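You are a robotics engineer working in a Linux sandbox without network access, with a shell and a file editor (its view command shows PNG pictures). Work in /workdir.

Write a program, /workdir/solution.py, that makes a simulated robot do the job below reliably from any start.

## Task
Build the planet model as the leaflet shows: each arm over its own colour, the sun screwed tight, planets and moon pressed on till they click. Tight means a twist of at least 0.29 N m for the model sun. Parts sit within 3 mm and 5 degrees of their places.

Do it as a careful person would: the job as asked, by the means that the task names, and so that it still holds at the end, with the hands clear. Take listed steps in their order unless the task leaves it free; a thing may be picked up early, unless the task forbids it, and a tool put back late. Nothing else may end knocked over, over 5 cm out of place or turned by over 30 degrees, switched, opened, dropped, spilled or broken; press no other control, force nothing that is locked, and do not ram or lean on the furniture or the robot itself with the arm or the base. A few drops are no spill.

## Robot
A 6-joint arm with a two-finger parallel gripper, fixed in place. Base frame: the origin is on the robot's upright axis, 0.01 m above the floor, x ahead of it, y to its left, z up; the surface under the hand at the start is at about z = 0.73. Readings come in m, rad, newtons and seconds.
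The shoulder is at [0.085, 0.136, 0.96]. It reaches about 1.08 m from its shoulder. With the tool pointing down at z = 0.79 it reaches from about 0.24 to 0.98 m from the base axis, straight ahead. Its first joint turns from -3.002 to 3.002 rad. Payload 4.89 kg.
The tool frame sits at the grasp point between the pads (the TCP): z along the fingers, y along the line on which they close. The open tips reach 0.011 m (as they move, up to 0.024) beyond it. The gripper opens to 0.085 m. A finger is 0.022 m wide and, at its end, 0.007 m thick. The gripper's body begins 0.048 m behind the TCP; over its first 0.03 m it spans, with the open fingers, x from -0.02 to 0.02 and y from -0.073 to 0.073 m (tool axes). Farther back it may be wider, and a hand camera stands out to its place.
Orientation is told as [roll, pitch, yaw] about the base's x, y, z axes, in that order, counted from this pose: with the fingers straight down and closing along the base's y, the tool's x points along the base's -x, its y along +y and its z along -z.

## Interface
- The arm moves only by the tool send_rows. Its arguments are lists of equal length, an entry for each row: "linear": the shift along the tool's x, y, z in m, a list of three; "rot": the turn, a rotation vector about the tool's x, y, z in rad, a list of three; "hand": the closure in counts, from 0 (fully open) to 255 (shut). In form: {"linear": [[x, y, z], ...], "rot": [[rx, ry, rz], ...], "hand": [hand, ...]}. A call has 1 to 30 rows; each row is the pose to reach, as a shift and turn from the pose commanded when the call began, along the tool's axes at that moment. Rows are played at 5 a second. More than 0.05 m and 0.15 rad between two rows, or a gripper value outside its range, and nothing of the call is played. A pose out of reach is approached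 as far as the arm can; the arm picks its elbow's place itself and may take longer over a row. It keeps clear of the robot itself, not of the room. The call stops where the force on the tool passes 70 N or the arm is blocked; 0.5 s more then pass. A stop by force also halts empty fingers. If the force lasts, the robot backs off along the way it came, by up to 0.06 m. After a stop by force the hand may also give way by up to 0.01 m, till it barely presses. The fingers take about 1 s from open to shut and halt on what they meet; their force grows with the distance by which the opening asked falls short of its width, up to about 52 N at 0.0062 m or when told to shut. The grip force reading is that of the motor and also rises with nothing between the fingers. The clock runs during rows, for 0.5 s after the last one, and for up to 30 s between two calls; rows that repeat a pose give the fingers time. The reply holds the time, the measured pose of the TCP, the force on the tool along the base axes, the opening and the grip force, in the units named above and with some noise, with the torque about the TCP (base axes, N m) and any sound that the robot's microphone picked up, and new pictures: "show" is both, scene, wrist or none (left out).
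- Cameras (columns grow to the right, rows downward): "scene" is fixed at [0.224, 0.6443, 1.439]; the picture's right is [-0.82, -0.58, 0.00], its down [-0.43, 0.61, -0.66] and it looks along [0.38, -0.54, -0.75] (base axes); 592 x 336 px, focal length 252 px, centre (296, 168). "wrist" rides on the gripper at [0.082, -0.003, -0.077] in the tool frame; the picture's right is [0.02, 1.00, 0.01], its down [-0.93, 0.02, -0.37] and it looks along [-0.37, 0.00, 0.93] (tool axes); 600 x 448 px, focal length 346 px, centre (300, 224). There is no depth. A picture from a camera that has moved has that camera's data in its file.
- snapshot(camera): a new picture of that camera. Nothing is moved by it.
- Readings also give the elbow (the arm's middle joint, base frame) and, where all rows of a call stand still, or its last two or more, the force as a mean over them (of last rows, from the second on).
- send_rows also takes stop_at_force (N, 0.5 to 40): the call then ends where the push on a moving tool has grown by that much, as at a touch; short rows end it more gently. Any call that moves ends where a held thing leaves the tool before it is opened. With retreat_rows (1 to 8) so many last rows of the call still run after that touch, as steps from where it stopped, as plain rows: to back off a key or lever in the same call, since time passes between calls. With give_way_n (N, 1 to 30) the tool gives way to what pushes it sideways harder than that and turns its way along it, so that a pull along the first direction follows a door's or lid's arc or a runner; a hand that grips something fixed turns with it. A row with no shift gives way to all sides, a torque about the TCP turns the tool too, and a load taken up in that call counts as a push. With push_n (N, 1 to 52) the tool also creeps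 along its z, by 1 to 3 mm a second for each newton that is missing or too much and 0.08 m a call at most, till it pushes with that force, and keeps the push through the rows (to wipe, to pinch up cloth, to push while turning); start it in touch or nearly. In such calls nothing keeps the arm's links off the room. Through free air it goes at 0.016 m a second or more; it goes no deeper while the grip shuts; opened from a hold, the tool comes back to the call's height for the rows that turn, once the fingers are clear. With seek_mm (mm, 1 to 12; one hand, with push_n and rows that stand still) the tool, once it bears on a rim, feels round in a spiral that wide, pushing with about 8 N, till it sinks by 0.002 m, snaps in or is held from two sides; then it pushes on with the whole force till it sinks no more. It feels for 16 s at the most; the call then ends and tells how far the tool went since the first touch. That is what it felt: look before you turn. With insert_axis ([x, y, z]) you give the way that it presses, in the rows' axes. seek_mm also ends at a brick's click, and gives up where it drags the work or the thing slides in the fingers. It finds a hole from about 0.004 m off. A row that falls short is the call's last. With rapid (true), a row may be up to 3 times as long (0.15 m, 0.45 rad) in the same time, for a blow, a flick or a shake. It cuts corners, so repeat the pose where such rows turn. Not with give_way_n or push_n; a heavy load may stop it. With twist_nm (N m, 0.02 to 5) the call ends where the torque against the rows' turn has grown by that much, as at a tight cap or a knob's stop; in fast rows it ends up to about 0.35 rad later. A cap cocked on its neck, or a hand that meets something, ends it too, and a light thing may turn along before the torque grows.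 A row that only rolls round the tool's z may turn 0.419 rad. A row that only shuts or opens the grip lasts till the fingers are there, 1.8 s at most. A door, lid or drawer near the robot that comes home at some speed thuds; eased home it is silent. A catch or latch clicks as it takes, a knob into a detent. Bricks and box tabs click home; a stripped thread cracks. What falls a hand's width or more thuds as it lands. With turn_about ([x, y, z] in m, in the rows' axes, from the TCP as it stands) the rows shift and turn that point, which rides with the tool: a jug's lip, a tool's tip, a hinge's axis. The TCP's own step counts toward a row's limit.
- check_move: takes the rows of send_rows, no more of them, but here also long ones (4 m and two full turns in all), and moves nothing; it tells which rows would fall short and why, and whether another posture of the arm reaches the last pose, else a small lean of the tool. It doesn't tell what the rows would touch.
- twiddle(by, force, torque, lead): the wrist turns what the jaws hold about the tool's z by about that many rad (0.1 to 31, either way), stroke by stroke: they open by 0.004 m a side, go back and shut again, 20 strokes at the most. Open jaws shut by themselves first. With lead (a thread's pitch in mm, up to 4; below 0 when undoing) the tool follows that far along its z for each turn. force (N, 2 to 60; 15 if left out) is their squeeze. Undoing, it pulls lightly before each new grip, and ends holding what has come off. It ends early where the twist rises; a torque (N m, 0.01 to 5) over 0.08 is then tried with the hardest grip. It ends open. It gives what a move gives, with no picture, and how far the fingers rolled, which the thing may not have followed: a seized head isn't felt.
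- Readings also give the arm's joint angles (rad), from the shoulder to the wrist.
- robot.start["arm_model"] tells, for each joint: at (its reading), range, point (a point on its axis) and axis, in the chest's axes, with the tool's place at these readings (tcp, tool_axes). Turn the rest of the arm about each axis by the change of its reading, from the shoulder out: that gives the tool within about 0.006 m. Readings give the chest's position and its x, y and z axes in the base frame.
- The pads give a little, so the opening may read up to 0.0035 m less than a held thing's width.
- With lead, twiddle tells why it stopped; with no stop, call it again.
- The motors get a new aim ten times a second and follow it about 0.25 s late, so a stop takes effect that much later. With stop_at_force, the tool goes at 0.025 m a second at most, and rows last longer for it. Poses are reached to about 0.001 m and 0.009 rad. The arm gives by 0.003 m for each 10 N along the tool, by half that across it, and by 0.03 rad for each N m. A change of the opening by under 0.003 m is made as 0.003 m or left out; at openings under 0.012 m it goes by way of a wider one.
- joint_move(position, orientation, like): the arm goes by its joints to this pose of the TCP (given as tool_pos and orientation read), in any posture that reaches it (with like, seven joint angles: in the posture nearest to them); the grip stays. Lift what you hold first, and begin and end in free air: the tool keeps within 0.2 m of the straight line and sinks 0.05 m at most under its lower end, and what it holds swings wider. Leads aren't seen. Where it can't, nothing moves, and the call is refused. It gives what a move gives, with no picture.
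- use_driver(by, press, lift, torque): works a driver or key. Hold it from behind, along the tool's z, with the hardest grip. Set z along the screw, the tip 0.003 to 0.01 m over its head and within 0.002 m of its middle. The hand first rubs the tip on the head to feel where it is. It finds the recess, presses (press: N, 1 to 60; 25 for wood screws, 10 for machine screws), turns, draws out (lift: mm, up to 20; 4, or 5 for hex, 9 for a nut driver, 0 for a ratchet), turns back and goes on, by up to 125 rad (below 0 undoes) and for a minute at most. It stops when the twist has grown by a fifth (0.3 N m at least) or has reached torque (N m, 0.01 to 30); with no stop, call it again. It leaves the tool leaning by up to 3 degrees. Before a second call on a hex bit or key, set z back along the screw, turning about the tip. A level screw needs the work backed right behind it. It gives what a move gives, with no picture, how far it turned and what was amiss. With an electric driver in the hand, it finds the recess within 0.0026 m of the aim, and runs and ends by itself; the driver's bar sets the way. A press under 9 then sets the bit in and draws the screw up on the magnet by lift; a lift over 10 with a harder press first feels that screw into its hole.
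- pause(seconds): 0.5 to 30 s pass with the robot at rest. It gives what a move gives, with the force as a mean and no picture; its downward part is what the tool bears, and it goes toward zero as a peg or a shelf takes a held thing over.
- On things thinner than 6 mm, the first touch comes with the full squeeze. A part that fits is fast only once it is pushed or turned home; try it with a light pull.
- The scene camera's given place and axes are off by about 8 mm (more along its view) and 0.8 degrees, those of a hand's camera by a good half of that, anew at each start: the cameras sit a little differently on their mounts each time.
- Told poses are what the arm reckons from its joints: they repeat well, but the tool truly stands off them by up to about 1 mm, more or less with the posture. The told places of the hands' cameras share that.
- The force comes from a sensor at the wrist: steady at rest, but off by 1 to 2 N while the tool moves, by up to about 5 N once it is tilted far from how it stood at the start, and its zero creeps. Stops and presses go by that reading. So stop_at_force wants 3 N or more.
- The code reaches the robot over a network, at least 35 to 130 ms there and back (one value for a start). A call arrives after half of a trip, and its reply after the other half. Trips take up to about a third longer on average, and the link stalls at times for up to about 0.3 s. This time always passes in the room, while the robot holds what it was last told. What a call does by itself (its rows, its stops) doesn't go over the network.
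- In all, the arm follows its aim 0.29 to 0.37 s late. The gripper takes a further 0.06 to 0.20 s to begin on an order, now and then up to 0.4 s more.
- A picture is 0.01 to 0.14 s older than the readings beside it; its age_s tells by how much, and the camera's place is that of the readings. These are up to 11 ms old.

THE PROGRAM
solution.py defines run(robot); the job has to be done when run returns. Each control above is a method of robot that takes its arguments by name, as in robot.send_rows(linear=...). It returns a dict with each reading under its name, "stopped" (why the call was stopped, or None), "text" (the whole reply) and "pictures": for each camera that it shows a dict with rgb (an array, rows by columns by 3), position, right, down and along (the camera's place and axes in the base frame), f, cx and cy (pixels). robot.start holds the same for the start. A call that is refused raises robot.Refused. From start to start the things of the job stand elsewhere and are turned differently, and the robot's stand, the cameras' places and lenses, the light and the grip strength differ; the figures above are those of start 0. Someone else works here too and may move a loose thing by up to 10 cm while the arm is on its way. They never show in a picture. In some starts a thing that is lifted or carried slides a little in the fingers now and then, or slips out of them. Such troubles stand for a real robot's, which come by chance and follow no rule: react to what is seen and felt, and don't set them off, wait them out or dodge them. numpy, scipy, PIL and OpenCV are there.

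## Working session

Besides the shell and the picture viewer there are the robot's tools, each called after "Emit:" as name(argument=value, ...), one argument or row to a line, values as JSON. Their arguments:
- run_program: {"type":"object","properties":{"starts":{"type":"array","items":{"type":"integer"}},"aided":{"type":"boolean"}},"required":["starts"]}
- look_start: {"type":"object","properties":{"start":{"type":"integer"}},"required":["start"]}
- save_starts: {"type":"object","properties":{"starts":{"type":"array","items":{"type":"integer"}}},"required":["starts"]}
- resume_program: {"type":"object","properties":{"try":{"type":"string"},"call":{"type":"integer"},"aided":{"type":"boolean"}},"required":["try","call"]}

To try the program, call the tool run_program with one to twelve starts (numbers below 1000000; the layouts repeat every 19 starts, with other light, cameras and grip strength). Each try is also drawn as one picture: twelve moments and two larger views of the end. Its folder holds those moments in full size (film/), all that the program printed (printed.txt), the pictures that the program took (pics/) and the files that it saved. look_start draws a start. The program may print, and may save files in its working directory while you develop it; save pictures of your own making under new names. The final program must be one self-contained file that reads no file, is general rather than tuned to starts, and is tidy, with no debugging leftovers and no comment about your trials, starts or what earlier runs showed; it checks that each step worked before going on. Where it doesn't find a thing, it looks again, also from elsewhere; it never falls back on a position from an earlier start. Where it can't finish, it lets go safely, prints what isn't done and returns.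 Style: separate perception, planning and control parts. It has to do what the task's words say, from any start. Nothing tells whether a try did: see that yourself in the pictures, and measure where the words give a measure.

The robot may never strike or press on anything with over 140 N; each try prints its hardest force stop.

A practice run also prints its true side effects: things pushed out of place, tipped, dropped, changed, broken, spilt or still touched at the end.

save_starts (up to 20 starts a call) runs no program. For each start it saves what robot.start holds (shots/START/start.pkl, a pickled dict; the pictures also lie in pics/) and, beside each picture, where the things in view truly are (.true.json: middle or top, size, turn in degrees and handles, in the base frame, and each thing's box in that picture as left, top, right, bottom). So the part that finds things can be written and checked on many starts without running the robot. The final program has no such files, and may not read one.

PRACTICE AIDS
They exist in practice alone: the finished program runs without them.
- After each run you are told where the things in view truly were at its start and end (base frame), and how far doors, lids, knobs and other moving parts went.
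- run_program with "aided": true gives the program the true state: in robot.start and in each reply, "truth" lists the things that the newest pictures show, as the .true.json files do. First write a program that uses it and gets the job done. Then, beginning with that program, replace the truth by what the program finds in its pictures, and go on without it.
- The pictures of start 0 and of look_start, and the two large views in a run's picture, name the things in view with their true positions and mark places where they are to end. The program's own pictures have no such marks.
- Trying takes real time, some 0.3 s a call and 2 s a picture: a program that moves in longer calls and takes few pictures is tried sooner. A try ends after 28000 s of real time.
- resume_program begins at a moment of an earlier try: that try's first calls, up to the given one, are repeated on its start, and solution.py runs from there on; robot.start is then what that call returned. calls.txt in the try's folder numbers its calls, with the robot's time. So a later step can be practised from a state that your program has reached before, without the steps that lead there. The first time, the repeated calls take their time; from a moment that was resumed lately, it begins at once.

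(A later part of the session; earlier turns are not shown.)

```bash
cd /workdir && cat src/p1* src/p2*
```

```text
"""Builds the planet model: arms and sleeve on the post, sun screwed tight, planets and moon pressed on."""
from collections import namedtuple
from copy import copy
from heapq import heapify, heappop, heappush
from itertools import islice, product, takewhile

import cv2
import numpy as np
from scipy.ndimage import maximum_filter
from scipy.optimize import linear_sum_assignment
from scipy.spatial.transform import Rotation

# ======================================================================================================================
# Geometry helpers
# ======================================================================================================================

MM = 0.001
UP = np.array([0.0, 0.0, 1.0])


def norm(v):
    return np.linalg.norm(v, axis=-1)


def unit(v):
    v = np.asarray(v, float)
    return v / np.maximum(norm(v), 1e-12)[..., None]


def wrap(angle):
    return (angle + np.pi) % (2 * np.pi) - np.pi


def heading(angle):
    return np.stack([np.cos(angle), np.sin(angle), np.zeros_like(angle, float)], -1)


def bearing(v):
    return np.arctan2(v[..., 1], v[..., 0])


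def turn(vector):
    return cv2.Rodrigues(np.asarray(vector, float))[0]


def turn_vector(matrix):
    return Rotation.from_matrix(matrix).as_rotvec()


def swing(a, b):
    """The shortest turn vector that takes direction a to direction b."""
    axis = np.cross(a, b)
    return unit(axis) * np.arctan2(norm(axis), a @ b)


class Pose:
    """A frame: origin p, axes R and the scale of what is drawn in it."""

    def __init__(self, p, R=np.eye(3), scale=1.0):
        self.p, self.R, self.scale = np.array(p, float), R, scale

    def __call__(self, points):
        return self.p + self.scale * np.asarray(points) @ self.R.T

    def __matmul__(self, other):
        return Pose(self(other.p), self.R @ other.R, self.scale * other.scale)

    def local(self, points):
        return (points - self.p) @ self.R / self.scale

    def inverse(self):
        return Pose(self.local(np.zeros(3)), self.R.T, 1 / self.scale)

    def shifted(self, by):
        return Pose(self.p + by, self.R, self.scale)

    def turned(self, by, about=None):
        about = self.p if about is None else about
        return Pose(about + turn(by) @ (self.p - about), turn(by) @ self.R, self.scale)

    def nudged(self, x):
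        """Changed by seven numbers: shift, turn and growth."""
        return Pose(self.p + x[:3], turn(x[3:6]) @ self.R, self.scale * (1 + x[6]))

    @property
    def yaw(self):
        return bearing(self.R[:, 0])

    @property
    def tilt(self):
        return np.arccos(np.clip(self.R[2, 2], -1, 1))


HERE = Pose([0, 0, 0])


def line(a, b, count):
    """Points and tangents along a straight edge, its ends left out."""
    a, b = np.array(a, float), np.array(b, float)
    return np.hstack([a + np.outer(np.linspace(0.12, 0.88, count), b - a), np.tile(unit(b - a), (count, 1))])


def circle(centre, radius, count):
    """Points and tangents round a level circle."""
    angles = np.arange(count) * 2 * np.pi / count
    return np.hstack([np.asarray(centre) + radius * heading(angles), heading(angles + np.pi / 2)])


def polygon(corners, count):
    return np.vstack([line(a, b, count) for a, b in zip(corners, np.roll(corners, -1, 0))])


def level_grid(centre, half, cell, yaw=0.0):
    """A level grid of points; its columns run along the heading yaw."""
    u, v = np.meshgrid(*[np.arange(-int(h / cell), int(h / cell) + 1) * cell for h in np.broadcast_to(half, 2)])
    return centre + u[..., None] * heading(yaw) + v[..., None] * heading(yaw + np.pi / 2)


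# ======================================================================================================================
# The kit: nominal shapes, scaled to what the camera measures, and colours as shares of the board's white
# ======================================================================================================================

BOARD_HALF, BOARD_THICKNESS = np.array([427.8, 169.8]) * MM, 9.0 * MM
BOARD_CORNERS = np.array([[1, 1, 0], [-1, 1, 0], [-1, -1, 0], [1, -1, 0]]) * [*BOARD_HALF, 0]
PEGS, PEG_RADIUS = np.array(list(product((219, 292, 365), (-10, 58, 126), [7.4]))) * MM, 6.7 * MM
LEAFLET_CORNERS = np.array([[-210, 0, 0], [210, 0, 0], [210, 187, 263], [-210, 187, 263]]) * MM
STAND_RADIUS, STAND_TOP = 89.5 * MM, 19.6 * MM
COLLAR_TOP, POST_TOP = 25.4 * MM, 149.8 * MM
KITE = np.array([[19.9, 0, 19.6], [66.6, -19.45, 19.6], [84.3, 0, 19.6], [66.6, 19.45, 19.6]]) * MM
SECTORS = [turn(UP * k * np.pi / 4) for k in range(8)]
KITE_EDGES = np.vstack([polygon(KITE @ sector.T, 6) for sector in SECTORS])
HUB_HEIGHT, HOLE_HALF = 11.65 * MM, 5.85 * MM
BAR_HALF, BAR_HEIGHT = 4.8 * MM, 3.8 * MM
RISER_RADIUS, RISER_TOP, PIN_RADIUS, PIN_TOP = 3.7 * MM, 21.4 * MM, 1.8 * MM, 28.2 * MM


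def flanks(foot, radius, height, eye, count):
    """The two sides of an upright cylinder."""
    side = unit(np.cross(UP, eye - foot)) * radius
    return np.vstack([line(foot + s, foot + s + UP * height, count) for s in (side, -side)])


def bar_outline(a, b, eye):
    """The two outermost of a flat bar's four long edges."""
    side = unit(np.cross(UP, b - a)) * BAR_HALF
    offsets = sorted((s + UP * z for s in (side, -side) for z in (0, BAR_HEIGHT)), key=np.cross(b - a, eye - a).dot)
    return np.vstack([line(a + s, b + s, int(3 + norm(b - a) / 0.012)) for s in offsets[::3]])


def pin_outline(foot, eye):
    return np.vstack([flanks(foot + UP * BAR_HEIGHT, RISER_RADIUS, RISER_TOP - BAR_HEIGHT, eye, 5),
                      circle(foot + UP * RISER_TOP, RISER_RADIUS, 8),
                      flanks(foot + UP * RISER_TOP, PIN_RADIUS, PIN_TOP - RISER_TOP, eye, 2)])


def beads(points, radius):
    """Spheres, as rows of x, y, z and radius: the form in which the planner sees things."""
    points = np.reshape(points, (-1, 3))
    return np.column_stack([points, np.full(len(points), radius)])


def placed(spheres, pose):
    return np.column_stack([pose(spheres[:, :3]), spheres[:, 3] * pose.scale])


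def gap_between(a, b):
    """The smallest distance between two sets of spheres."""
    return np.min(norm(a[:, None, :3] - b[:, :3]) - a[:, None, 3] - b[:, 3], initial=np.inf)


# Where a part can be held: a point, the width there, how far the finger tips go past it, the hand's yaws and pitches.
Handle = namedtuple("Handle", "point width depths angles")
FROM_ABOVE = np.radians(list(product(range(0, 360, 10), range(-48, 49, 6))))
FROM_ANYWHERE = np.radians(list(product(range(0, 360, 10), range(-180, 180, 6))))
FROM_ASIDE = np.radians(list(product((90, -90), (40, 46, 52, 127, 133, -40, -46, -52, -127, -133))))


class Sleeve:
    """A hub with a square hole. Its frame lies in the middle of its underside."""

    def __init__(self, name, colour, radius, height, hole_turn=0.0):
        self.name, self.colour, self.radius, self.height = name, np.array(colour), radius, height
        self.rim = circle(np.zeros(3), radius, 28)
        self.hole = polygon(heading(hole_turn + np.pi / 4 * np.arange(1, 8, 2)) * HOLE_HALF * 2 ** 0.5, 3)
        self.foot, self.face = 0.0, height
        self.handles = [Handle(UP * height, 2 * radius, height - np.array([1.3, 3.3, 5.3, 7.0]) * MM, FROM_ABOVE)]
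        self.body = np.vstack([beads(circle(UP * z, radius - 5 * MM, 10)[:, :3], 5 * MM)
                               for z in (5 * MM, height - 5 * MM)])

    def outline(self, eye):
        """The end that faces the eye, with its hole, and the near part of the other end's rim."""
        far, near = np.outer([0, self.height][::1 if eye[2] > self.height / 2 else -1], np.eye(6)[2])
        seen = (unit(self.rim[:, :3]) * unit(eye - self.rim[:, :3])).sum(1) * self.height > 2 * MM
        return np.vstack([self.rim + near, self.hole + near, self.rim[seen] + far])

    def patch(self, eye):
        """Points that show the part's own colour."""
        return circle(UP * self.height * np.clip(0.5 + unit(eye)[2], 0, 1), 0.78 * self.radius, 20)[:, :3]

    def features(self, eye):
        """Outlines, each with its patch, all of which have to show."""
        return [(Sleeve.outline(self, eye), self.patch(eye))]


class Arm(Sleeve):
    """A hub with a bar along x that carries one or two pins."""

    def __init__(self, name, colour, hole_turn, *pins):
        super().__init__(name, colour, 14.4 * MM, HUB_HEIGHT, np.radians(hole_turn))
        self.pins = np.array([[x, y, 0] for x, y in pins]) * MM
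        self.bars = list(zip([heading(0.0) * self.radius, *self.pins], self.pins))
        self.spine = np.linspace(*self.bars[0], 20) + UP * BAR_HEIGHT
        along = [np.linspace(a, b, int(norm(b - a) / 0.006)) + UP * BAR_HEIGHT / 2 for a, b in self.bars]
        upright = [np.linspace(pin + UP * 0.006, pin + UP * (PIN_TOP - RISER_RADIUS), 4) for pin in self.pins]
        sides = [bar + s * unit(np.cross(UP, bar[-1] - bar[0])) for bar in along for s in (-3 * MM, 3 * MM)]
        self.body = np.vstack([self.body, beads(np.vstack(sides), BAR_HEIGHT / 2), beads(upright, RISER_RADIUS)])
        self.risers = np.vstack([np.linspace(pin + UP * 0.01, pin + UP * RISER_TOP, 5) for pin in self.pins])
        self.handles += [Handle(point, 2 * RISER_RADIUS, [4 * MM, 2 * MM], FROM_ASIDE) for point in self.risers]

    def limb_features(self, eye):
        return [(np.vstack([bar_outline(a, b, eye) for a, b in self.bars]), self.spine),
                (np.vstack([pin_outline(pin, eye) for pin in self.pins]), self.risers)]

    def limb_outline(self, eye):
        return np.vstack([outline for outline, _ in self.limb_features(eye)])

    def outline(self, eye):
        return np.vstack([super().outline(eye), self.limb_outline(eye)])

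    def features(self, eye):
        return super().features(eye) + self.limb_features(eye)


class Ball:
    """A ball that stands on a neck round its hole. Its frame lies in its middle; the neck ends at z = -foot."""

    def __init__(self, name, colour, radius, foot, neck_radius=4.2, hole_radius=2.1, banded=False):
        self.name, self.colour, self.radius, self.banded = name, np.array(colour), radius * MM, banded
        self.foot, self.face, self.neck_radius, self.hole_radius = foot * MM, 0.0, neck_radius * MM, hole_radius * MM
        depths = np.array([8, 6, 4.5] if radius > 20 else [6, 4.5, 3]) * MM
        self.handles = [Handle(np.zeros(3), 2 * self.radius, depths, FROM_ABOVE)]
        self.body = beads(np.zeros(3), self.radius)
        rim = np.hypot(self.neck_radius, self.foot)
        self.fallen_tilt = np.arccos(self.foot / rim) + np.arccos(min((self.radius - 0.5 * MM) / rim, 0.95))

    def outline(self, eye):
        rim = circle(np.zeros(3), self.radius * (1 + 0.5 * self.radius ** 2 / (eye @ eye)), 36)
        return (rim.reshape(-1, 3) @ turn(swing(UP, unit(eye))).T).reshape(-1, 6)

    def patch(self, eye):
        """Points towards the top, where the light is most even."""
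        middle = unit(unit(eye) + UP)
        ring = circle(np.zeros(3), middle[2] ** 2, 12)[:, :3] @ turn(swing(UP, middle)).T
        return self.radius * unit(np.vstack([middle + ring * spread for spread in (0.37, 0.66, 1.0)]))

    def features(self, eye):
        return [(self.outline(eye), self.patch(eye))]


class RingedBall(Ball):
    """Saturn, which is seen and held by its ring. Its frame lies in the middle of the ring."""

    def __init__(self, name, colour, radius, foot, ball_radius):
        super().__init__(name, colour, radius, foot)
        self.globe = Ball(name, colour, ball_radius, ball_radius + 2)
        self.handles = [self.handles[0]._replace(angles=FROM_ANYWHERE)]
        self.body = np.vstack([beads(UP * (self.globe.foot - self.foot), self.globe.radius),
                               beads(circle(np.zeros(3), self.radius - 2 * MM, 24)[:, :3], 2 * MM)])

    def outline(self, eye):
        rim = circle(np.zeros(3), self.radius, 48)
        rim[:, 2] = -1.3 * MM * np.sign(eye[2] * (rim[:, :2] @ eye[:2] - self.radius ** 2))
        return rim

    def patch(self, eye):
        return circle(np.zeros(3), 0.82 * self.radius, 24)[:, :3]


# The leaflet's order: the arms from the bottom up, the sleeve, the sun, the large planets, then the small ones.
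ARMS = [Arm("blue arm", (0.24, 0.47, 0.92), 45, (184.9, 0)),
        Arm("teal arm", (0.28, 0.82, 0.83), 45, (165.4, 0)),
        Arm("brown arm", (0.58, 0.39, 0.26), 0, (143.9, 0)),
        Arm("orange arm", (1.00, 0.58, 0.23), 0, (120.6, 0)),
        Arm("red arm", (0.87, 0.23, 0.21), 0, (99.2, 0)),
        Arm("green arm", (0.31, 0.74, 0.33), 0, (81.7, 0), (81.7, -33.4)),
        Arm("yellow arm", (0.99, 0.89, 0.28), 45, (64.3, 0)),
        Arm("grey arm", (0.61, 0.61, 0.63), 45, (48.9, 0))]
SQUARE_ARM = ARMS[2]  # its hole lies square to its bar, so its field faces a side of the post
SLEEVE = Sleeve("sleeve", (0.59, 0.43, 0.12), 11.5 * MM, 17.5 * MM)
SUN = Ball("sun", (1.01, 0.85, 0.24), 23.2, 21.7, neck_radius=11.6, hole_radius=3.65)
# Each planet with the number of its arm and of its pin on that arm.
PLANETS = {Ball("Jupiter", (0.92, 0.64, 0.39), 18.1, 19.7, banded=True): (3, 0),
           RingedBall("Saturn", (1.04, 0.97, 0.78), 25.2, 21.0, 15.0): (2, 0),
           Ball("Uranus", (0.50, 0.84, 0.85), 12.95, 14.1): (1, 0),
           Ball("Neptune", (0.26, 0.41, 0.80), 12.2, 14.0): (0, 0),
           Ball("moon", (0.89, 0.89, 0.88), 7.7, 8.1): (5, 1),
           Ball("Mercury", (0.58, 0.57, 0.56), 8.6, 9.5): (7, 0),
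           Ball("Venus", (0.95, 0.89, 0.50), 10.6, 11.5): (6, 0),
           Ball("Earth", (0.24, 0.49, 0.53), 10.7, 12.5): (5, 0),
           Ball("Mars", (0.80, 0.30, 0.22), 8.95, 10.1): (4, 0)}
PARTS = [*ARMS, SLEEVE, SUN, *PLANETS]
STAND_BODY = np.vstack([beads(circle(UP * STAND_TOP / 2, r * MM, r // 2)[:, :3], STAND_TOP / 2) for r in (20, 50, 80)]
                       + [beads(np.linspace(UP * COLLAR_TOP, UP * (POST_TOP - 6 * MM), 16), 6 * MM)])
```

```bash
cd /workdir && cat src/p3*
```

```text
# ======================================================================================================================
# Perception
# ======================================================================================================================

def edge_field(image):
    """Per pixel, the direction of the colour edge as a doubled angle's cosine and sine; near zero where it is faint."""
    dx, dy = (np.nan_to_num(cv2.Sobel(image, -1, *order, scale=1 / 8)) for order in ((1, 0), (0, 1)))
    xx, yy, xy = ((a * b) @ np.ones(3, "f4") for a, b in ((dx, dx), (dy, dy), (dx, dy)))
    return np.dstack([xx - yy, 2 * xy]) / (xx + yy + 0.013 ** 2)[..., None]


def sample(image, pixels):
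    """The image's values at these pixels; NaN outside it."""
    rows = pixels.reshape(len(pixels), -1, 2).astype("f4")
    found = cv2.remap(image, rows, None, cv2.INTER_LINEAR, borderValue=(np.nan,) * 3)
    return found.reshape(pixels.shape[:-1] + image.shape[2:])


class View:
    """A picture and where it was taken from. The mount corrects the camera's told pose."""

    def __init__(self, picture, mount=HERE, hidden=()):
        self.image = cv2.GaussianBlur(picture["rgb"].astype("f4") / 255, (0, 0), 0.6)
        self.f, self.middle = picture["f"], np.array([picture["cx"], picture["cy"]]) - 0.5
        u, _, vt = np.linalg.svd(np.array([picture["right"], picture["down"], picture["along"]]).T)
        self.told = Pose(picture["position"], u @ vt)
        self.camera = self.told @ mount
        for corners in hidden:
            cv2.fillConvexPoly(self.image, cv2.convexHull(self.project(corners).round().astype("i4")), (np.nan,) * 3)
        self.field = edge_field(self.image)
        self.white = np.ones(3, "f4")

    def project(self, points):
        d = self.camera.local(points)
        return self.middle + self.f * d[..., :2] / np.maximum(d[..., 2:], 0.01)

    def colours(self, points):
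        """The colours seen at these points; NaN where they are out of the picture or behind the fingers."""
        return sample(self.image, self.project(points))

    def shows(self, outline, pose):
        """Which points of an outline are in sight."""
        return np.isfinite(self.colours(pose(outline[:, :3]))[:, 0])

    def trace(self, outline, pose):
        """An outline's pixels and normals."""
        pixels = self.project(pose(outline[..., :3]))
        ahead = self.project(pose(outline[..., :3] + 1e-4 * outline[..., 3:]))
        return pixels, unit(ahead - pixels)[..., ::-1] * [1, -1]

    def support(self, outline, pose):
        """For each point of an outline: 1 where an edge runs along it, -1 where one runs across."""
        pixels, normals = self.trace(outline, pose)
        return np.nan_to_num(sample(self.field, pixels) * heading(2 * bearing(normals))[..., :2]).sum(-1)

    def edges(self, outline, pose, reach):
        """For each point of an outline, the strongest edge within reach pixels: its pixel, normal and strength."""
        pixels, normals = self.trace(outline, pose)
        steps = np.arange(-reach - 1, reach + 1.01, 0.5)
        profile = sample(self.image, pixels[:, None] + steps[:, None] * normals[:, None])
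        slope = norm(profile[:, 2:] - profile[:, :-2])
        peaks = np.where((slope[:, 1:-1] >= slope[:, 2:]) & (slope[:, 1:-1] > slope[:, :-2]), slope[:, 1:-1], 0)
        best = peaks.argmax(1)
        a, b, c = (np.nan_to_num(slope[np.arange(len(best)), best + k]) for k in range(3))
        offset = steps[best + 2] + 0.25 * np.clip((a - c) / np.minimum(a - 2 * b + c, -1e-6), -1, 1)
        return pixels + offset[:, None] * normals, normals, peaks.max(1)


def slack(xy=0.0, z=0.0, tilt=0.0, yaw=0.0, size=0.0):
    """How far a fit may be expected to change a pose, in the order of Pose.nudged."""
    return np.array([xy, xy, z, tilt, tilt, yaw, size])


def robust_step(misfit, x, spread, tolerance):
    """One Gauss-Newton step that ignores misfits well beyond the tolerance and keeps x within about its spread."""
    free = np.flatnonzero(spread)
    start = misfit(x)
    slopes = np.stack([(misfit(x + 1e-6 * e) - start) / 1e-6 for e in np.eye(len(x))[free]], 1)
    step = np.zeros(len(free))
    for width in tolerance * np.array([2, 1.5, 1, 1]):
        weighted = slopes.T / (1 + ((start + slopes @ step) / width) ** 2) ** 2
        step = -np.linalg.solve(weighted @ slopes + np.diag(spread[free] ** -2.0),
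                                weighted @ start + x[free] / spread[free] ** 2)
    return x + step @ np.eye(len(x))[free]


def match_edges(view, outline, pose, reach):
    """Pairs an outline with the picture's edges; returns a function that gives their distances for any pose."""
    pixels, normals, strength = view.edges(outline, pose, reach)
    clear = strength > 0.025
    points, pixels, normals = outline[clear, :3], pixels[clear], normals[clear]
    return lambda other: ((view.project(other(points)) - pixels) * normals).sum(1)


def fit(outline, pose, views, spread, reaches=(4, 2.5, 1.5)):
    """Moves the pose until outline(eye) lies on the pictures' edges. Returns it and the share of edges that agree."""
    x = np.zeros(7)
    for reach in reaches:
        now = pose.nudged(x)
        outlines = [outline(now.local(view.camera.p)) for view in views]
        matches = [match_edges(view, edges, now, reach) for view, edges in zip(views, outlines)]

        def misfit(y):
            trial = pose.nudged(y)
            return np.concatenate([match(trial) for match in matches])

        x = robust_step(misfit, x, spread, reach / 2)
    shown = sum(max(view.shows(edges, now).sum(), 0.3 * len(edges)) for view, edges in zip(views, outlines))
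    return pose.nudged(x), np.exp(-(misfit(x) / 0.8) ** 2).sum() / shown


def spot_stand(view, centre, half, cell):
    """Searches a level area for the dark disc with its eight fields. Returns a score and a rough pose."""
    grid = level_grid(centre + UP * STAND_TOP, half, cell)
    light = view.colours(grid).max(-1)
    n = int((STAND_RADIUS + 0.015) / cell)
    middle, best = 4 * n + 2, (0.0, None)
    for yaw in np.arange(9) * np.pi / 36:
        model = np.full((2 * middle, 2 * middle), 0.7, "f4")
        cv2.circle(model, (middle, middle), int(4 * STAND_RADIUS / cell), 0.15, -1)
        for sector in SECTORS:
            corners = (KITE @ (turn(UP * yaw) @ sector).T)[:, :2]
            cv2.fillConvexPoly(model, np.round(middle + 4 * corners / cell).astype("i4"), 0.6)
        model = cv2.resize(model, (2 * n + 1, 2 * n + 1), interpolation=cv2.INTER_AREA)
        match = cv2.matchTemplate(np.nan_to_num(light, nan=0.4), model, cv2.TM_CCOEFF_NORMED)
        _, score, _, (column, row) = cv2.minMaxLoc(match * np.isfinite(light[n:-n, n:-n]))
        if score > best[0]:
            best = score, Pose(grid[row + n, column + n] - UP * STAND_TOP, turn(UP * yaw))
    return best


def sight_stand(view, guess):
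    """The stand's pose as this one view shows it near the guess, or None."""
    score, rough = spot_stand(view, guess.p, 0.25, 0.002)
    if score < 0.3:
        return None
    rough = Pose(rough.p, guess.R @ turn(UP * wrap(8 * (rough.yaw - guess.yaw)) / 8), guess.scale)
    pose, agreement = fit(lambda eye: KITE_EDGES, rough, [view], slack(0.01, 0, 0.03, 0.1, 0.05), (5, 4, 2.5, 1.5))
    return pose if agreement > 0.55 else None


def calibrate(views, sightings):
    """Fits the stand's pose and the wrist camera's mount together, from several sightings of the coloured fields."""
    spread = np.concatenate([slack(0.05, 0.05, 0, 0.2, 0.1), slack(0.015, 0.02, 0.03, 0.03)])
    matches = [match_edges(view, KITE_EDGES, pose, 1.5) for view, pose in zip(views, sightings)]
    guess = Pose(sightings[0].p, turn(UP * sightings[0].yaw), sightings[0].scale)

    def misfit(y):
        for view in views:
            view.camera = view.told @ Pose(y[7:10], turn(y[10:13]))
        return np.concatenate([match(guess.nudged(y[:7])) for match in matches])

    x = np.zeros(14)
    for tolerance in (30, 10, 3, 1, 0.7):
        x = robust_step(misfit, x, spread, tolerance)
    return guess.nudged(x[:7]), Pose(x[7:10], turn(x[10:13])), np.mean(abs(misfit(x)) < 0.8)


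def find_board(views, stand):
    """The pose of the white board's top, from views that show the stand on it."""
    cell = 0.005
    grid = level_grid(stand.p, 0.7, cell)
    votes = np.zeros(grid.shape[:2], "f4")
    for view in views:
        around = view.colours(stand(circle([0, 0, 0], STAND_RADIUS + 0.035, 90)[:, :3]))
        if np.isfinite(around).mean() > 0.5:
            ratio = np.log((view.colours(grid) + 0.01) / (np.nanmedian(around, 0) + 0.01))
            tint = norm(ratio - ratio.mean(-1, keepdims=True))
            votes += np.nan_to_num(np.clip((0.11 - tint) / 0.05, -1, 1))
    votes, n, best = np.clip(votes, -1, 1), len(grid) // 2, (-np.inf, None)
    inner = tuple(int(2 * round(h * stand.scale / cell) + 1) for h in BOARD_HALF)
    for degrees in range(180):
        turned = cv2.warpAffine(votes, cv2.getRotationMatrix2D((n, n), degrees, 1), votes.shape)
        score = (2 * cv2.boxFilter(turned, -1, inner, normalize=False)
                 - cv2.boxFilter(turned, -1, (inner[0] + 12, inner[1] + 12), normalize=False))
        _, top, _, (column, row) = cv2.minMaxLoc(score[n - 30:n + 31, n - 24:n + 25])
        if top > best[0]:
            axes = turn(UP * np.radians(degrees))
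            best = top, Pose(stand.p + axes @ [column - 24, row - 30, 0] * cell, axes, stand.scale)
    return max((best[1], best[1].turned(UP * np.pi)), key=lambda board: board.R[:, 1] @ board.p)
```

```bash
cd /workdir && cat src/p4*
```

```text
def least_score(part):
    """The score from which a part counts as seen; pale ones stand out less from the board."""
    return 0.19 if norm(part.colour - 1) < 0.3 else 0.25


def board_white(view, board):
    """The colour of the lit board in this view, or None if too little of it shows."""
    colours = view.colours(board(level_grid(np.zeros(3), BOARD_HALF - 0.01, 0.01))).reshape(-1, 3)
    colours = colours[np.isfinite(colours[:, 0])]
    if len(colours) < 40:
        return None
    return np.median(colours[colours.min(1) >= np.percentile(colours.min(1), 60)], 0)


def mean_colour(colours):
    return np.nansum(colours, 0) / max(np.isfinite(colours[:, 0]).sum(), 1)


def colour_misfit(colours, expected):
    """How unlike the expected colour these white-balanced colours are; 1 is an ordinary deviation."""
    def parts(c):
        total = c.sum(-1) + 0.1
        return (c @ np.array([[1, 0.5], [-1, 0.5], [0, -1]])) / total[..., None], np.log(total)

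    (tint, light), (own_tint, own_light) = parts(colours), parts(expected)
    return np.hypot(norm(tint - own_tint) / (0.03 + 0.2 * norm(own_tint)),
                    (light - own_light) / (0.3 + norm(own_tint)))


def colour_match(colours, expected):
    return np.nan_to_num(1 / (1 + (colour_misfit(colours, expected) / 2) ** 2))


def roundness(image, radius):
    """For each pixel, how well the edges round it form a circle of this radius."""
    offsets = level_grid(np.zeros(3), radius + 2, 1)
    ring = np.exp(-(norm(offsets) - radius) ** 2)
    kernels = heading(2 * bearing(offsets)) * (ring / ring.sum())[..., None]
    field = edge_field(image)
    return sum(cv2.filter2D(field[..., k], -1, kernels[..., k]) for k in range(2))


def likely_spots(part, view, board, centre, reach):
    """The places within reach of the centre where this view shows something of the part's size and colour."""
    cell = part.radius * board.scale / 6
    grid = level_grid(np.array([*centre[:2], board.p[2] + (part.foot + part.face) * board.scale]), reach, cell)
    image = view.colours(grid) / view.white
    distance = norm(level_grid(np.zeros(3), 6, 1))
    patch = (distance < 4.5) if type(part) is Ball else (distance > 3.7) & (distance < 5.5)
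    colours = cv2.filter2D(np.nan_to_num(image), -1, patch / patch.sum()).clip(0)
    score = (roundness(image, 6) * colour_match(colours, part.colour)).astype("f4")
    nearby = (abs(board.local(grid)[..., :2]) < BOARD_HALF + 0.2).all(-1)
    rows, columns = np.nonzero((score == cv2.dilate(score, np.ones((9, 9)))) & (score > 0.15) & nearby)
    return [(score[r, c], grid[r, c], view) for r, c in zip(rows, columns)]


def ground(board, points, margin=0.0):
    """The height of the board, widened by the margin, or of the table under these points."""
    beside = (abs(board.local(points)[..., :2]) > BOARD_HALF + margin).any(-1)
    return board.p[2] - beside * BOARD_THICKNESS * board.scale


def first_poses(part, spot, view, board):
    """The ways in which the part could lie if the view shows it at this spot."""
    ray = (spot - view.camera.p) / (spot - view.camera.p)[2]
    for lift in (0, -BOARD_THICKNESS, BOARD_THICKNESS):
        pose = Pose(spot + ray * lift - UP * part.face * board.scale, scale=board.scale)
        if not isinstance(part, Sleeve):
            yield pose
        elif lift <= 0:
            yield pose.turned(UP * best_turn(part, pose, view))
    if isinstance(part, RingedBall):
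        middle = spot + ray * (ground(board, spot) + 0.9 * part.foot - spot[2])
        yield from (Pose(middle, turn(0.65 * sector[0]), board.scale) for sector in SECTORS)


def colour_blobs(part, views, board, taken, centre, reach):
    """The points in space, outside the spheres taken, at which the views agree best on a lump of the part's colour."""
    cell = part.radius / 2.5
    area = (board.p, BOARD_HALF + 0.16) if centre is None else (np.append(centre[:2], board.p[2]), reach)
    grid = level_grid(*area, cell, board.yaw)
    heights = np.arange(-0.004, 0.09, 1.5 * cell)
    votes, voters = np.zeros((2, len(heights), *grid.shape[:2]))
    for view in views:
        match = colour_match(view.image / view.white, part.colour).astype("f4")
        size = view.f * part.radius * view.camera.R[2, 2] / (board.p[2] - view.camera.p[2])
        lumps = cv2.GaussianBlur(match, (0, 0), 0.55 * size) - cv2.GaussianBlur(match, (0, 0), 1.3 * size)
        lumps[np.isnan(view.image[..., 0])] = np.nan
        near = norm(grid[..., :2] - view.camera.p[:2]) < 0.35
        for k, height in enumerate(heights):
            vote = sample(lumps, view.project(grid + UP * height))
            votes[k] += np.nan_to_num(vote) * near
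            voters[k] += np.isfinite(vote) * near
    votes /= voters + 1
    peaks = np.argwhere((votes == maximum_filter(votes, 7)) & (votes > 0.03))
    points = (grid[row, column] + UP * heights[k] for k, row, column in sorted(peaks, key=lambda i: -votes[tuple(i)]))
    return islice((point for point in points if gap_between(beads(point, 0), taken) > MM), 6)


def tumbled_poses(part, middle, views, scale):
    """Poses near this point, in any attitude, in which the part's body covers its colour in all the views."""
    def cover(places, axes, blur):
        points = places[:, None] + np.swapaxes(axes @ body.T, 1, 2)
        seen = np.array([sample(cv2.GaussianBlur(match, (0, 0), blur * view.f / norm(view.camera.p - middle))
                                + 0 * view.image[..., 0], view.project(points)) for view, match in zip(views, matches)])
        agreed = np.exp((np.nansum(np.log(seen + 0.02), 0) - 1) / (np.isfinite(seen).sum(0) + 0.3))
        return agreed @ part.body[:, 3] * (abs(axes[:, 2, 0]) < 0.7)

    matches = [(colour_match(view.image / view.white, part.colour) ** 2).astype("f4") for view in views]
    body = scale * (part.body[:, :3] - UP * part.face / 2)
    levers = np.sqrt((norm(body)[:, None] ** 2 - body ** 2).mean(0))
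    random = np.random.default_rng(0)
    places, axes = np.tile(middle, (6000, 1)), Rotation.from_quat(random.normal(size=(6000, 4))).as_matrix()
    kept = np.argsort(-cover(places, axes, 0.006))[:60]
    for blur in np.geomspace(0.005, 0.001, 14):
        steps = random.normal(size=(len(kept), 40, 6)) * np.linspace(0, 0.6 * blur, 40)[:, None]
        turns = Rotation.from_rotvec(steps[..., 3:].reshape(-1, 3) / levers).as_matrix()
        places, axes = (places[kept, None] + steps[..., :3]).reshape(-1, 3), axes[kept].repeat(40, 0) @ turns
        scores = cover(places, axes, blur).reshape(-1, 40)
        kept = (40 * np.arange(len(scores)) + scores.argmax(1))[np.argsort(-scores.max(1))[:int(0.86 * len(scores))]]
    poses = [Pose(places[k], axes[k] @ turn([flip, 0, 0]), scale) @ Pose(-UP * part.face / 2)
             for k in kept for flip in (0, np.pi)]
    return [pose for pose in poses if isinstance(part, Arm) or pose.tilt <= np.pi / 2]


def poses_at_blob(part, middle, views, scale):
    """The ways in which a part that has fallen could lie with its hub or ball about at this point."""
    views = sorted((view for view in views if np.isfinite(view.colours(middle[None])).all()),
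                   key=lambda view: norm(view.camera.p - middle))[:5]
    if not views:
        return []
    if type(part) is Ball:
        return [fit(part.outline, Pose(middle, scale=scale), views, slack(0.004, 0.005), (9, 6))[0]]
    poses = tumbled_poses(part, middle, views, scale)
    turns = np.radians([0, 22, 45, 67] if part is SLEEVE else [0])
    return [pose.turned(angle * pose.R[:, 2]) for pose in poses for angle in turns]


def limb_support(arm, pose, view):
    return view.support(arm.limb_outline(pose.local(view.camera.p)), pose).sum()


def bar_contrast(arm, hub, view):
    """For each degree round the hub at this point, how plainly a bar of the hub's colour runs that way."""
    ways = circle(np.zeros(3), 1, 360)[:, None, None, :3]
    across = np.array([[-1.8], [-0.4], [0.4], [1.8]]) * BAR_HALF * unit(np.cross(ways, view.camera.p - hub))
    own = mean_colour(view.colours(circle(hub + UP * 4 * MM, 0.75 * arm.radius, 20)[:, :3]))
    colours = view.colours(hub + arm.spine[1::2, :1, None] * ways + across)
    return colour_match(colours / view.white, own / view.white).mean(1) @ [-1, 1, 1, -1]


def best_turn(part, pose, view):
    """The heading in which the view shows an arm's bar, or the sides of the sleeve's hole."""
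    if isinstance(part, Arm):
        rough = np.radians(bar_contrast(part, pose(UP * 0.8 * BAR_HEIGHT), view).argmax())
        return max(rough + np.linspace(-0.012, 0.012, 13) / part.pins[0, 0],
                   key=lambda angle: limb_support(part, pose.turned(UP * angle), view))
    angles = np.radians(np.arange(0, 90, 3))
    corners = heading(angles[:, None] + np.pi / 4 * np.arange(1, 8, 2)) * 1.15 * HOLE_HALF + UP * part.height
    return angles[np.argmin(np.nansum(view.colours(pose(corners)), (1, 2)))]


def views_of(part, pose, views, most=4):
    """The nearest views that show most of the part or, of an arm, its hub and some of its bar."""
    def shown(view):
        features = part.features(pose.local(view.camera.p))
        return all(view.shows(outline, pose).mean() > share for (outline, _), share in zip(features, (0.75, 0.1)))

    return list(islice(filter(shown, sorted(views, key=lambda view: norm(view.camera.p - pose.p))), most))


def likeness(part, pose, views, features=None):
    """How well the views' edges and colours agree with all features of the part at this pose, from 0 to 1."""
    def score(view, outline, patch):
        shown = view.shows(outline, pose)
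        edges = view.support(outline, pose).sum() / max(shown.sum(), 5)
        colour = colour_match(mean_colour(view.colours(pose(patch))) / view.white, part.colour)
        return max(edges, 0) * colour * shown.mean(), shown.mean()

    pose = Pose(pose.p, scale=pose.scale) if type(part) is Ball else pose
    scores, weights = np.sum([[score(view, *feature) for feature in (features or part.features)(pose.local(view.camera.p))]
                              for view in views], 0).T
    return np.prod((scores + 0.01) / (weights + 0.05)) ** (1 / len(scores))


def measure(part, pose, views):
    """Refines the pose of a part that lies about. Returns it with a score from 0 to 1."""
    views = views_of(part, pose, views)
    if not views:
        return pose, 0.0
    turns = 0.0 if type(part) is Ball else 0.1
    for _ in range(1 if type(part) is Ball else 2):
        pose, agreement = fit(part.outline, pose, views, slack(0.004, 0.003, turns, turns))
    return pose, np.sqrt(agreement) * likeness(part, pose, views) * (0.8 if len(views) == 1 else 1)


def measure_resting(part, pose, views, board, taken):
    """Like measure, with a lower score for a pose that rests neither on the ground nor on the spheres taken."""
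    pose, score = measure(part, pose, views)
    body = placed(part.body, pose)
    hover = np.min(body[:, 2] - body[:, 3] - ground(board, body[:, :3]) + 0.04 * norm(part.body[:, :2]))
    afloat = max(-0.002 - hover, 0) if hover < 0.012 else min(hover - 0.012, max(gap_between(body, taken) - 0.008, 0.001))
    return pose, score / (1 + (afloat / 0.004) ** 2)


def candidates(part, views, board, taken, centre, reach):
    """Scored poses for the part, from around the centre or else from below each view."""
    def scored(poses):
        return [measure_resting(part, pose, views, board, taken) for pose in poses]

    def best():
        return max([score for _, score in found], default=0)

    spots = [spot for view in views
             for spot in likely_spots(part, view, board, view.camera.p if centre is None else centre, reach)]
    tried, found = [], []
    for strength, spot, view in sorted(spots, key=lambda s: -s[0]):
        if len(tried) == 10 or strength < 0.6 * best():
            break
        if sum(norm(spot - other) < part.radius for other in tried) < 3 and gap_between(beads(spot, 0), taken) > 0:
            tried.append(spot)
            found += scored(first_poses(part, spot, view, board))
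    if views and best() < 2 * least_score(part):
        for middle in colour_blobs(part, views, board, taken, centre, reach):
            found += scored(poses_at_blob(part, middle, views, board.scale)) if best() < 2 * least_score(part) else []
    return found


def locate(parts, views, board, taken, centre=None, reach=0.3, guesses=()):
    """Finds the parts, each in a place of its own and outside the spheres that are taken."""
    scored = [(part, *measure_resting(part, pose, views, board, taken)) for part, pose in guesses]
    plain = [part for part, _, score in scored if score > 2 * least_score(part)]
    scored += [(part, *result) for part in parts if part not in plain
               for result in candidates(part, views, board, taken, centre, reach)]
    found = {}
    for part, pose, score in sorted(scored, key=lambda s: -s[2]):
        if score > least_score(part) and part not in found and gap_between(placed(part.body, pose), taken) > -0.005:
            found[part] = pose
            taken = np.vstack([taken, placed(part.body, pose)])
    return found


def best_match(parts, pose, views):
    """Which of these parts close views show at this pose, by looks and by size; the first if it is a near thing."""
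    def score(part):
        sized, _ = fit(part.outline, pose, views, slack(0.003, 0.003, size=0.1))
        return measure(part, pose, views)[1] / (1 + ((sized.scale / pose.scale - 1) / 0.06) ** 2)

    return max(parts, key=lambda part: score(part) * (1.15 if part is parts[0] else 1))


def neck_ways(ball):
    """The directions in which a resting ball's neck can point; the first is straight down."""
    step = min(0.087, MM / ball.foot)
    return np.vstack([-UP] + [circle(-UP * np.cos(tilt), np.sin(tilt), int(2 * np.pi * np.sin(tilt) / step) + 1)[:, :3]
                              for tilt in np.arange(ball.fallen_tilt, 3.1, step)])


def band_evidence(ball, pose, view, ways):
    """Log odds for each way the neck could point, from how well a banded planet's stripes run round it."""
    disc = level_grid(UP, 1.2, 0.1).reshape(-1, 3)
    points = ball.radius * unit(disc) @ turn(swing(UP, unit(view.camera.p - pose.p))).T
    pixels = view.project(pose.p + points)
    slopes = np.stack([view.project(pose.p + points + np.cross(1e-3 * e, points)) - pixels for e in np.eye(3)], 1)
    along = heading(2 * bearing(ways @ slopes))[..., :2]
    return -25 * (np.nan_to_num(sample(view.field, pixels))[:, None] * along).sum(-1).mean(0)


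def neck_evidence(ball, pose, view, ways):
    """Log odds for each way the neck could point: its rim shows, its hole is dark, it breaks the ball's outline."""
    def seen(points):
        return np.log(view.colours(pose(points)) + 0.03)

    def edge(points, tangents):
        return view.support(np.concatenate([points, tangents], -1), pose)

    pose, _ = fit(ball.outline, Pose(pose.p, scale=pose.scale), [view], slack(MM, MM), (2, 1.5))
    eye = pose.local(view.camera.p)
    towards, horizon = unit(eye), norm(ball.outline(eye)[0, :3])
    end, side = ball.foot * ways[:, None], unit(np.cross(ways, towards) + 1e-9)
    facing = (ways * unit(eye - ball.foot * ways)).sum(1)
    count = 16 * round(ball.neck_radius / (5 * MM))
    spokes = circle(np.zeros(3), 1, 2 * count)[1::2, :2] @ np.stack([side, np.cross(ways, side)], 1)
    rim, along = end + ball.neck_radius * spokes, np.cross(ways[:, None], spokes)
    flat = eye + (rim - eye) / (1 - rim @ eye / (eye @ eye))[..., None]
    across, outward, beyond = np.cross(along, towards), unit(flat), (norm(flat) - horizon) / MM
    shown = (((facing[:, None] > 0) | (spokes @ towards > 0)) & ((beyond > 0) | (rim @ eye > ball.radius ** 2))
             ) * np.clip(abs(beyond) - 0.4, 0, 1) * norm(across)
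    contrast = norm(seen(rim + 0.5 * MM * unit(across)) - seen(rim - 0.5 * MM * unit(across)))
    unbroken = (beyond > 0) * edge(horizon * outward, np.cross(towards, outward))
    hole, lip = (seen(end + share * ball.hole_radius * spokes).mean(-1) for share in (0.52, 1.7))
    darkness = np.nan_to_num(np.sort(lip, 1)[:, :count * 5 // 8].mean(1) - hole.mean(1), nan=0.15).clip(0)
    return ((shown * (1.25 * np.tanh(np.nan_to_num(contrast) / 0.3) * edge(rim, along) - 0.55 * unbroken - 0.4)).sum(1)
            + np.clip((facing - 0.1) / 0.4, 0, 1) * (4.3 * np.tanh(darkness / 0.5) - 2.2))


def orient_ball(ball, pose, views, board):
    """Turns a ball's pose to the way its neck points. In doubt, also returns the side from which to look again."""
    ways = neck_ways(ball)
    scores = sum(neck_evidence(ball, pose, view, ways) for view in views) + 2.2 * (ways[:, 2] == ways[1, 2])
    scores += sum(band_evidence(ball, pose, view, ways) for view in views if ball.banded)
    higher = ((pose.p[2] - ground(board, pose.p)) / pose.scale - (ball.foot + ball.radius) / 2) / MM + 0.5
    scores[0] += 5.5 + 7 * np.clip(higher * (ball.foot - ball.radius) / MM, -1, 1) * (abs(higher) < 3)
    best = scores.argmax()
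    nearby = ways @ ways[best] > 0.92
    rival = np.where(nearby, -np.inf, scores).argmax()
    way = unit(np.exp(scores - scores[best])[nearby] @ ways[nearby]) if best else -UP
    return Pose(pose.p, turn(swing(-UP, way)), pose.scale), ways[best or rival] if scores[best] < scores[rival] + 5 else None


def orient_ring(planet, pose, views):
    """Turns a ringed planet's pose over if its neck shows above the ring."""
    upright, inverted = sorted((pose, pose.turned(np.pi * pose.R[:, 0])), key=lambda other: other.tilt)
    globe = inverted @ Pose(planet.body[0, :3])
    odds = sum(neck_evidence(planet.globe, globe, view, -inverted.R.T[2:]) for view in views)
    return inverted if odds[0] > 0 else upright


def paper(view, points):
    """1 where the view shows something white or grey at these points, -1 where it shows something else."""
    ratio = np.log((view.colours(points) + 0.01) / (view.white + 0.01))
    tint = norm(ratio - ratio.mean(-1, keepdims=True))
    return np.clip(np.minimum((0.11 - tint) / 0.05, (ratio.mean(-1) + 0.9) / 0.3), -1, 1)


def find_leaflet(views, board):
    """The pose of the leaflet that leans beyond the board, or None."""
    edge = polygon(LEAFLET_CORNERS, 9)
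    edge = edge[edge[:, 2] < 0.2]
    inward = 0.008 * np.cross(unit(np.cross([1, 0, 0], LEAFLET_CORNERS[2] - LEAFLET_CORNERS[1])), edge[:, 3:])
    feet = board(level_grid(np.array([0, BOARD_HALF[1] + 0.1, -BOARD_THICKNESS]), (0.3, 0.11), 0.008)).reshape(-1, 1, 3)
    best = 0.25 * len(edge), None
    for yaw in np.radians(np.arange(-20, 21, 2.5)):
        axes = board.R @ turn(UP * yaw)
        steps = np.array([paper(view, feet + (edge[:, :3] + inward) @ axes.T)
                          - paper(view, feet + (edge[:, :3] - inward) @ axes.T) for view in views])
        scores = (np.nansum(steps, 0) / (np.isfinite(steps).sum(0) + 1)).sum(-1)
        if scores.max() > best[0]:
            best = scores.max(), Pose(feet[scores.argmax(), 0], axes, board.scale)
    return best[1]


def refine_board(board, views):
    """Fits the board to its edges, slid and turned so that its ends and its pegs lie where they are seen."""
    def fitted(pose):
        return fit(lambda eye: edges, pose, views, slack(0.02, 0, 0, 0.03), (16, 12, 8, 4, 2))[0]

    edges = polygon(BOARD_CORNERS, 40)
    marks = np.vstack([edges[edges[:, 3] == 0]] + [circle(peg, PEG_RADIUS, 12) for peg in PEGS])
    slides = np.outer(np.arange(-250, 251) * MM, np.eye(6)[0])
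    board, best = fitted(board), (-np.inf, None)
    for pose in (board, board.turned(UP * np.pi)):
        scores = sum(view.support(marks + slides[:, None], pose).sum(1) for view in views)
        if scores.max() > best[0]:
            best = scores.max(), pose @ Pose(slides[scores.argmax(), :3])
    return fitted(best[1])


def field_votes(views, stand):
    """How well each of the stand's fields (columns) matches each arm's colour (rows)."""
    patch = np.array([[32, 0], [50, 9], [50, -9], [65, 13], [65, -13]]) @ np.eye(2, 3) * MM + UP * STAND_TOP
    colours = np.array([view.colours(stand([patch @ sector.T for sector in SECTORS])) / view.white for view in views])
    return np.array([colour_match(colours, arm.colour).sum((0, 2)) for arm in ARMS])


def read_sectors(views, stand):
    """For each arm, the number of the stand's field that has its colour."""
    return dict(zip(ARMS, linear_sum_assignment(field_votes(views, stand), maximize=True)[1]))


def recover_stand(stand, sectors, view):
    """The pose of a stand that has been moved or turned; None if the view doesn't show it."""
    sighting = sight_stand(view, stand)
    if sighting is None:
        return None
    choices = [Pose(sighting.p, turn(UP * sighting.yaw) @ sector, stand.scale) for sector in SECTORS]
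    order = [sectors[arm] for arm in ARMS]
    return track_stand(max(choices, key=lambda pose: np.trace(field_votes([view], pose)[:, order])), view)


def track_stand(stand, view):
    """The stand's pose, measured again from near where it was; None if it isn't there."""
    pose, agreement = fit(lambda eye: KITE_EDGES, stand, [view], slack(0.003, 0, 0, 0.03), (5, 3, 2, 1.5))
    return pose if agreement > 0.45 else None


def confirm(part, pose, view):
    """A loose part's pose, corrected by this last view before the grip; None if it is no longer there."""
    found, _ = fit(part.outline, pose, [view], slack(MM, 0, 0, 0.01 * isinstance(part, Sleeve)))
    return found if likeness(part, found, [view]) > 0.7 * least_score(part) else None


def measure_held(part, pose, tool, view, carried):
    """The pose of the part between the fingers. If it was carried, it may have slid down the pads or swung."""
    across = tool.R[:, 1]
    ahead = unit(np.cross(across, UP))
    pads = Pose(pose.p, np.column_stack([ahead, across, np.cross(ahead, across)]))
    view = copy(view)
    view.camera = pads.inverse() @ view.camera
    shifts, turns = ([0.3, 0.3, 5], [0.005, 0.1, 0.05]) if carried else ([1.5, 1, 0], [0.02, 0.01, 0.03])
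    spread = np.array([*np.multiply(shifts, MM), *np.multiply(turns, type(part) is not Ball), 0.03])
    best, least = fit(part.outline, pads.inverse() @ pose, [view], spread, (5, 3, 2, 1.5))
    least += 0.1
    for sunk, swung in product((0, 0.003, 0.006) * carried, (-spread[4], spread[4])):
        guess = (pads.inverse() @ pose).shifted(-UP * sunk).turned([0, swung, 0])
        other, agreement = fit(part.outline, guess, [view], spread, (10, 7, 5, 3, 2, 1.5))
        if agreement > least:
            best, least = other, agreement
    return pads @ Pose(best.p, best.R, pose.scale)


def measure_limb(arm, seat, view, drop=0.0):
    """An arm's pose on the post, where it may hang askew up to drop above its seat."""
    tries = [seat @ Pose(UP * z, turn([0, sag, yaw])) for z in np.arange(0, drop + MM, 0.002)
             for yaw in (-0.025, 0, 0.025) for sag in ((0, 0.03, 0.06) if drop else [0])]
    pose = max(tries, key=lambda other: limb_support(arm, other, view))
    return fit(arm.limb_outline, pose, [view], slack(0.3 * MM, 0.1 * drop, 0.3 * drop, 0.03), (5, 3, 2, 1.5))[0]


def measure_pin(arm, pin, seat, view):
    """The top of the riser under one of an arm's pins; None if it doesn't show."""
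    def outline(eye):
        return pin_outline(arm.pins[pin], eye)

    pose, agreement = fit(outline, measure_limb(arm, seat, view), [view], slack(0.7 * MM), (2.5, 1.5, 1.5))
    riser = np.split(arm.risers, len(arm.pins))[pin]
    score = agreement * likeness(arm, pose, [view], lambda eye: [(outline(eye), riser)])
    return pose(riser[-1]) if score > 0.08 else None


def shows_mounted(part, seat, drop, view):
    """Whether the view shows the part at its seat or, for an arm, up to drop above it."""
    if isinstance(part, Arm):
        pose = measure_limb(part, seat, view, drop)
        shown = likeness(part, pose, [view], part.limb_features) > least_score(part)
        return shown and abs(wrap(pose.yaw - seat.yaw)) < 0.08
    pose, _ = fit(part.outline, seat, [view], slack(0.003), (10, 6, 3, 1.5))
    return likeness(part, pose, [view]) > 0.7 * least_score(part) and norm(pose.p - seat.p) < 0.008


def locate_on_peg(part, seat, peg, views):
    """The pose of a part that hangs on a peg of this length above its seat, or None."""
    guesses = [Pose(seat.p + UP * z, scale=seat.scale) for z in np.arange(0, peg, 0.004)]
    if isinstance(part, Sleeve):
        guesses = [pose.turned(UP * best_turn(part, pose, view)) for pose in guesses for view in views[:2]]
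    pose, score = max((measure(part, pose, views) for pose in guesses), key=lambda found: found[1])
    return pose if score > 1.3 * least_score(part) and norm(pose.p[:2] - seat.p[:2]) < 0.006 else None
```

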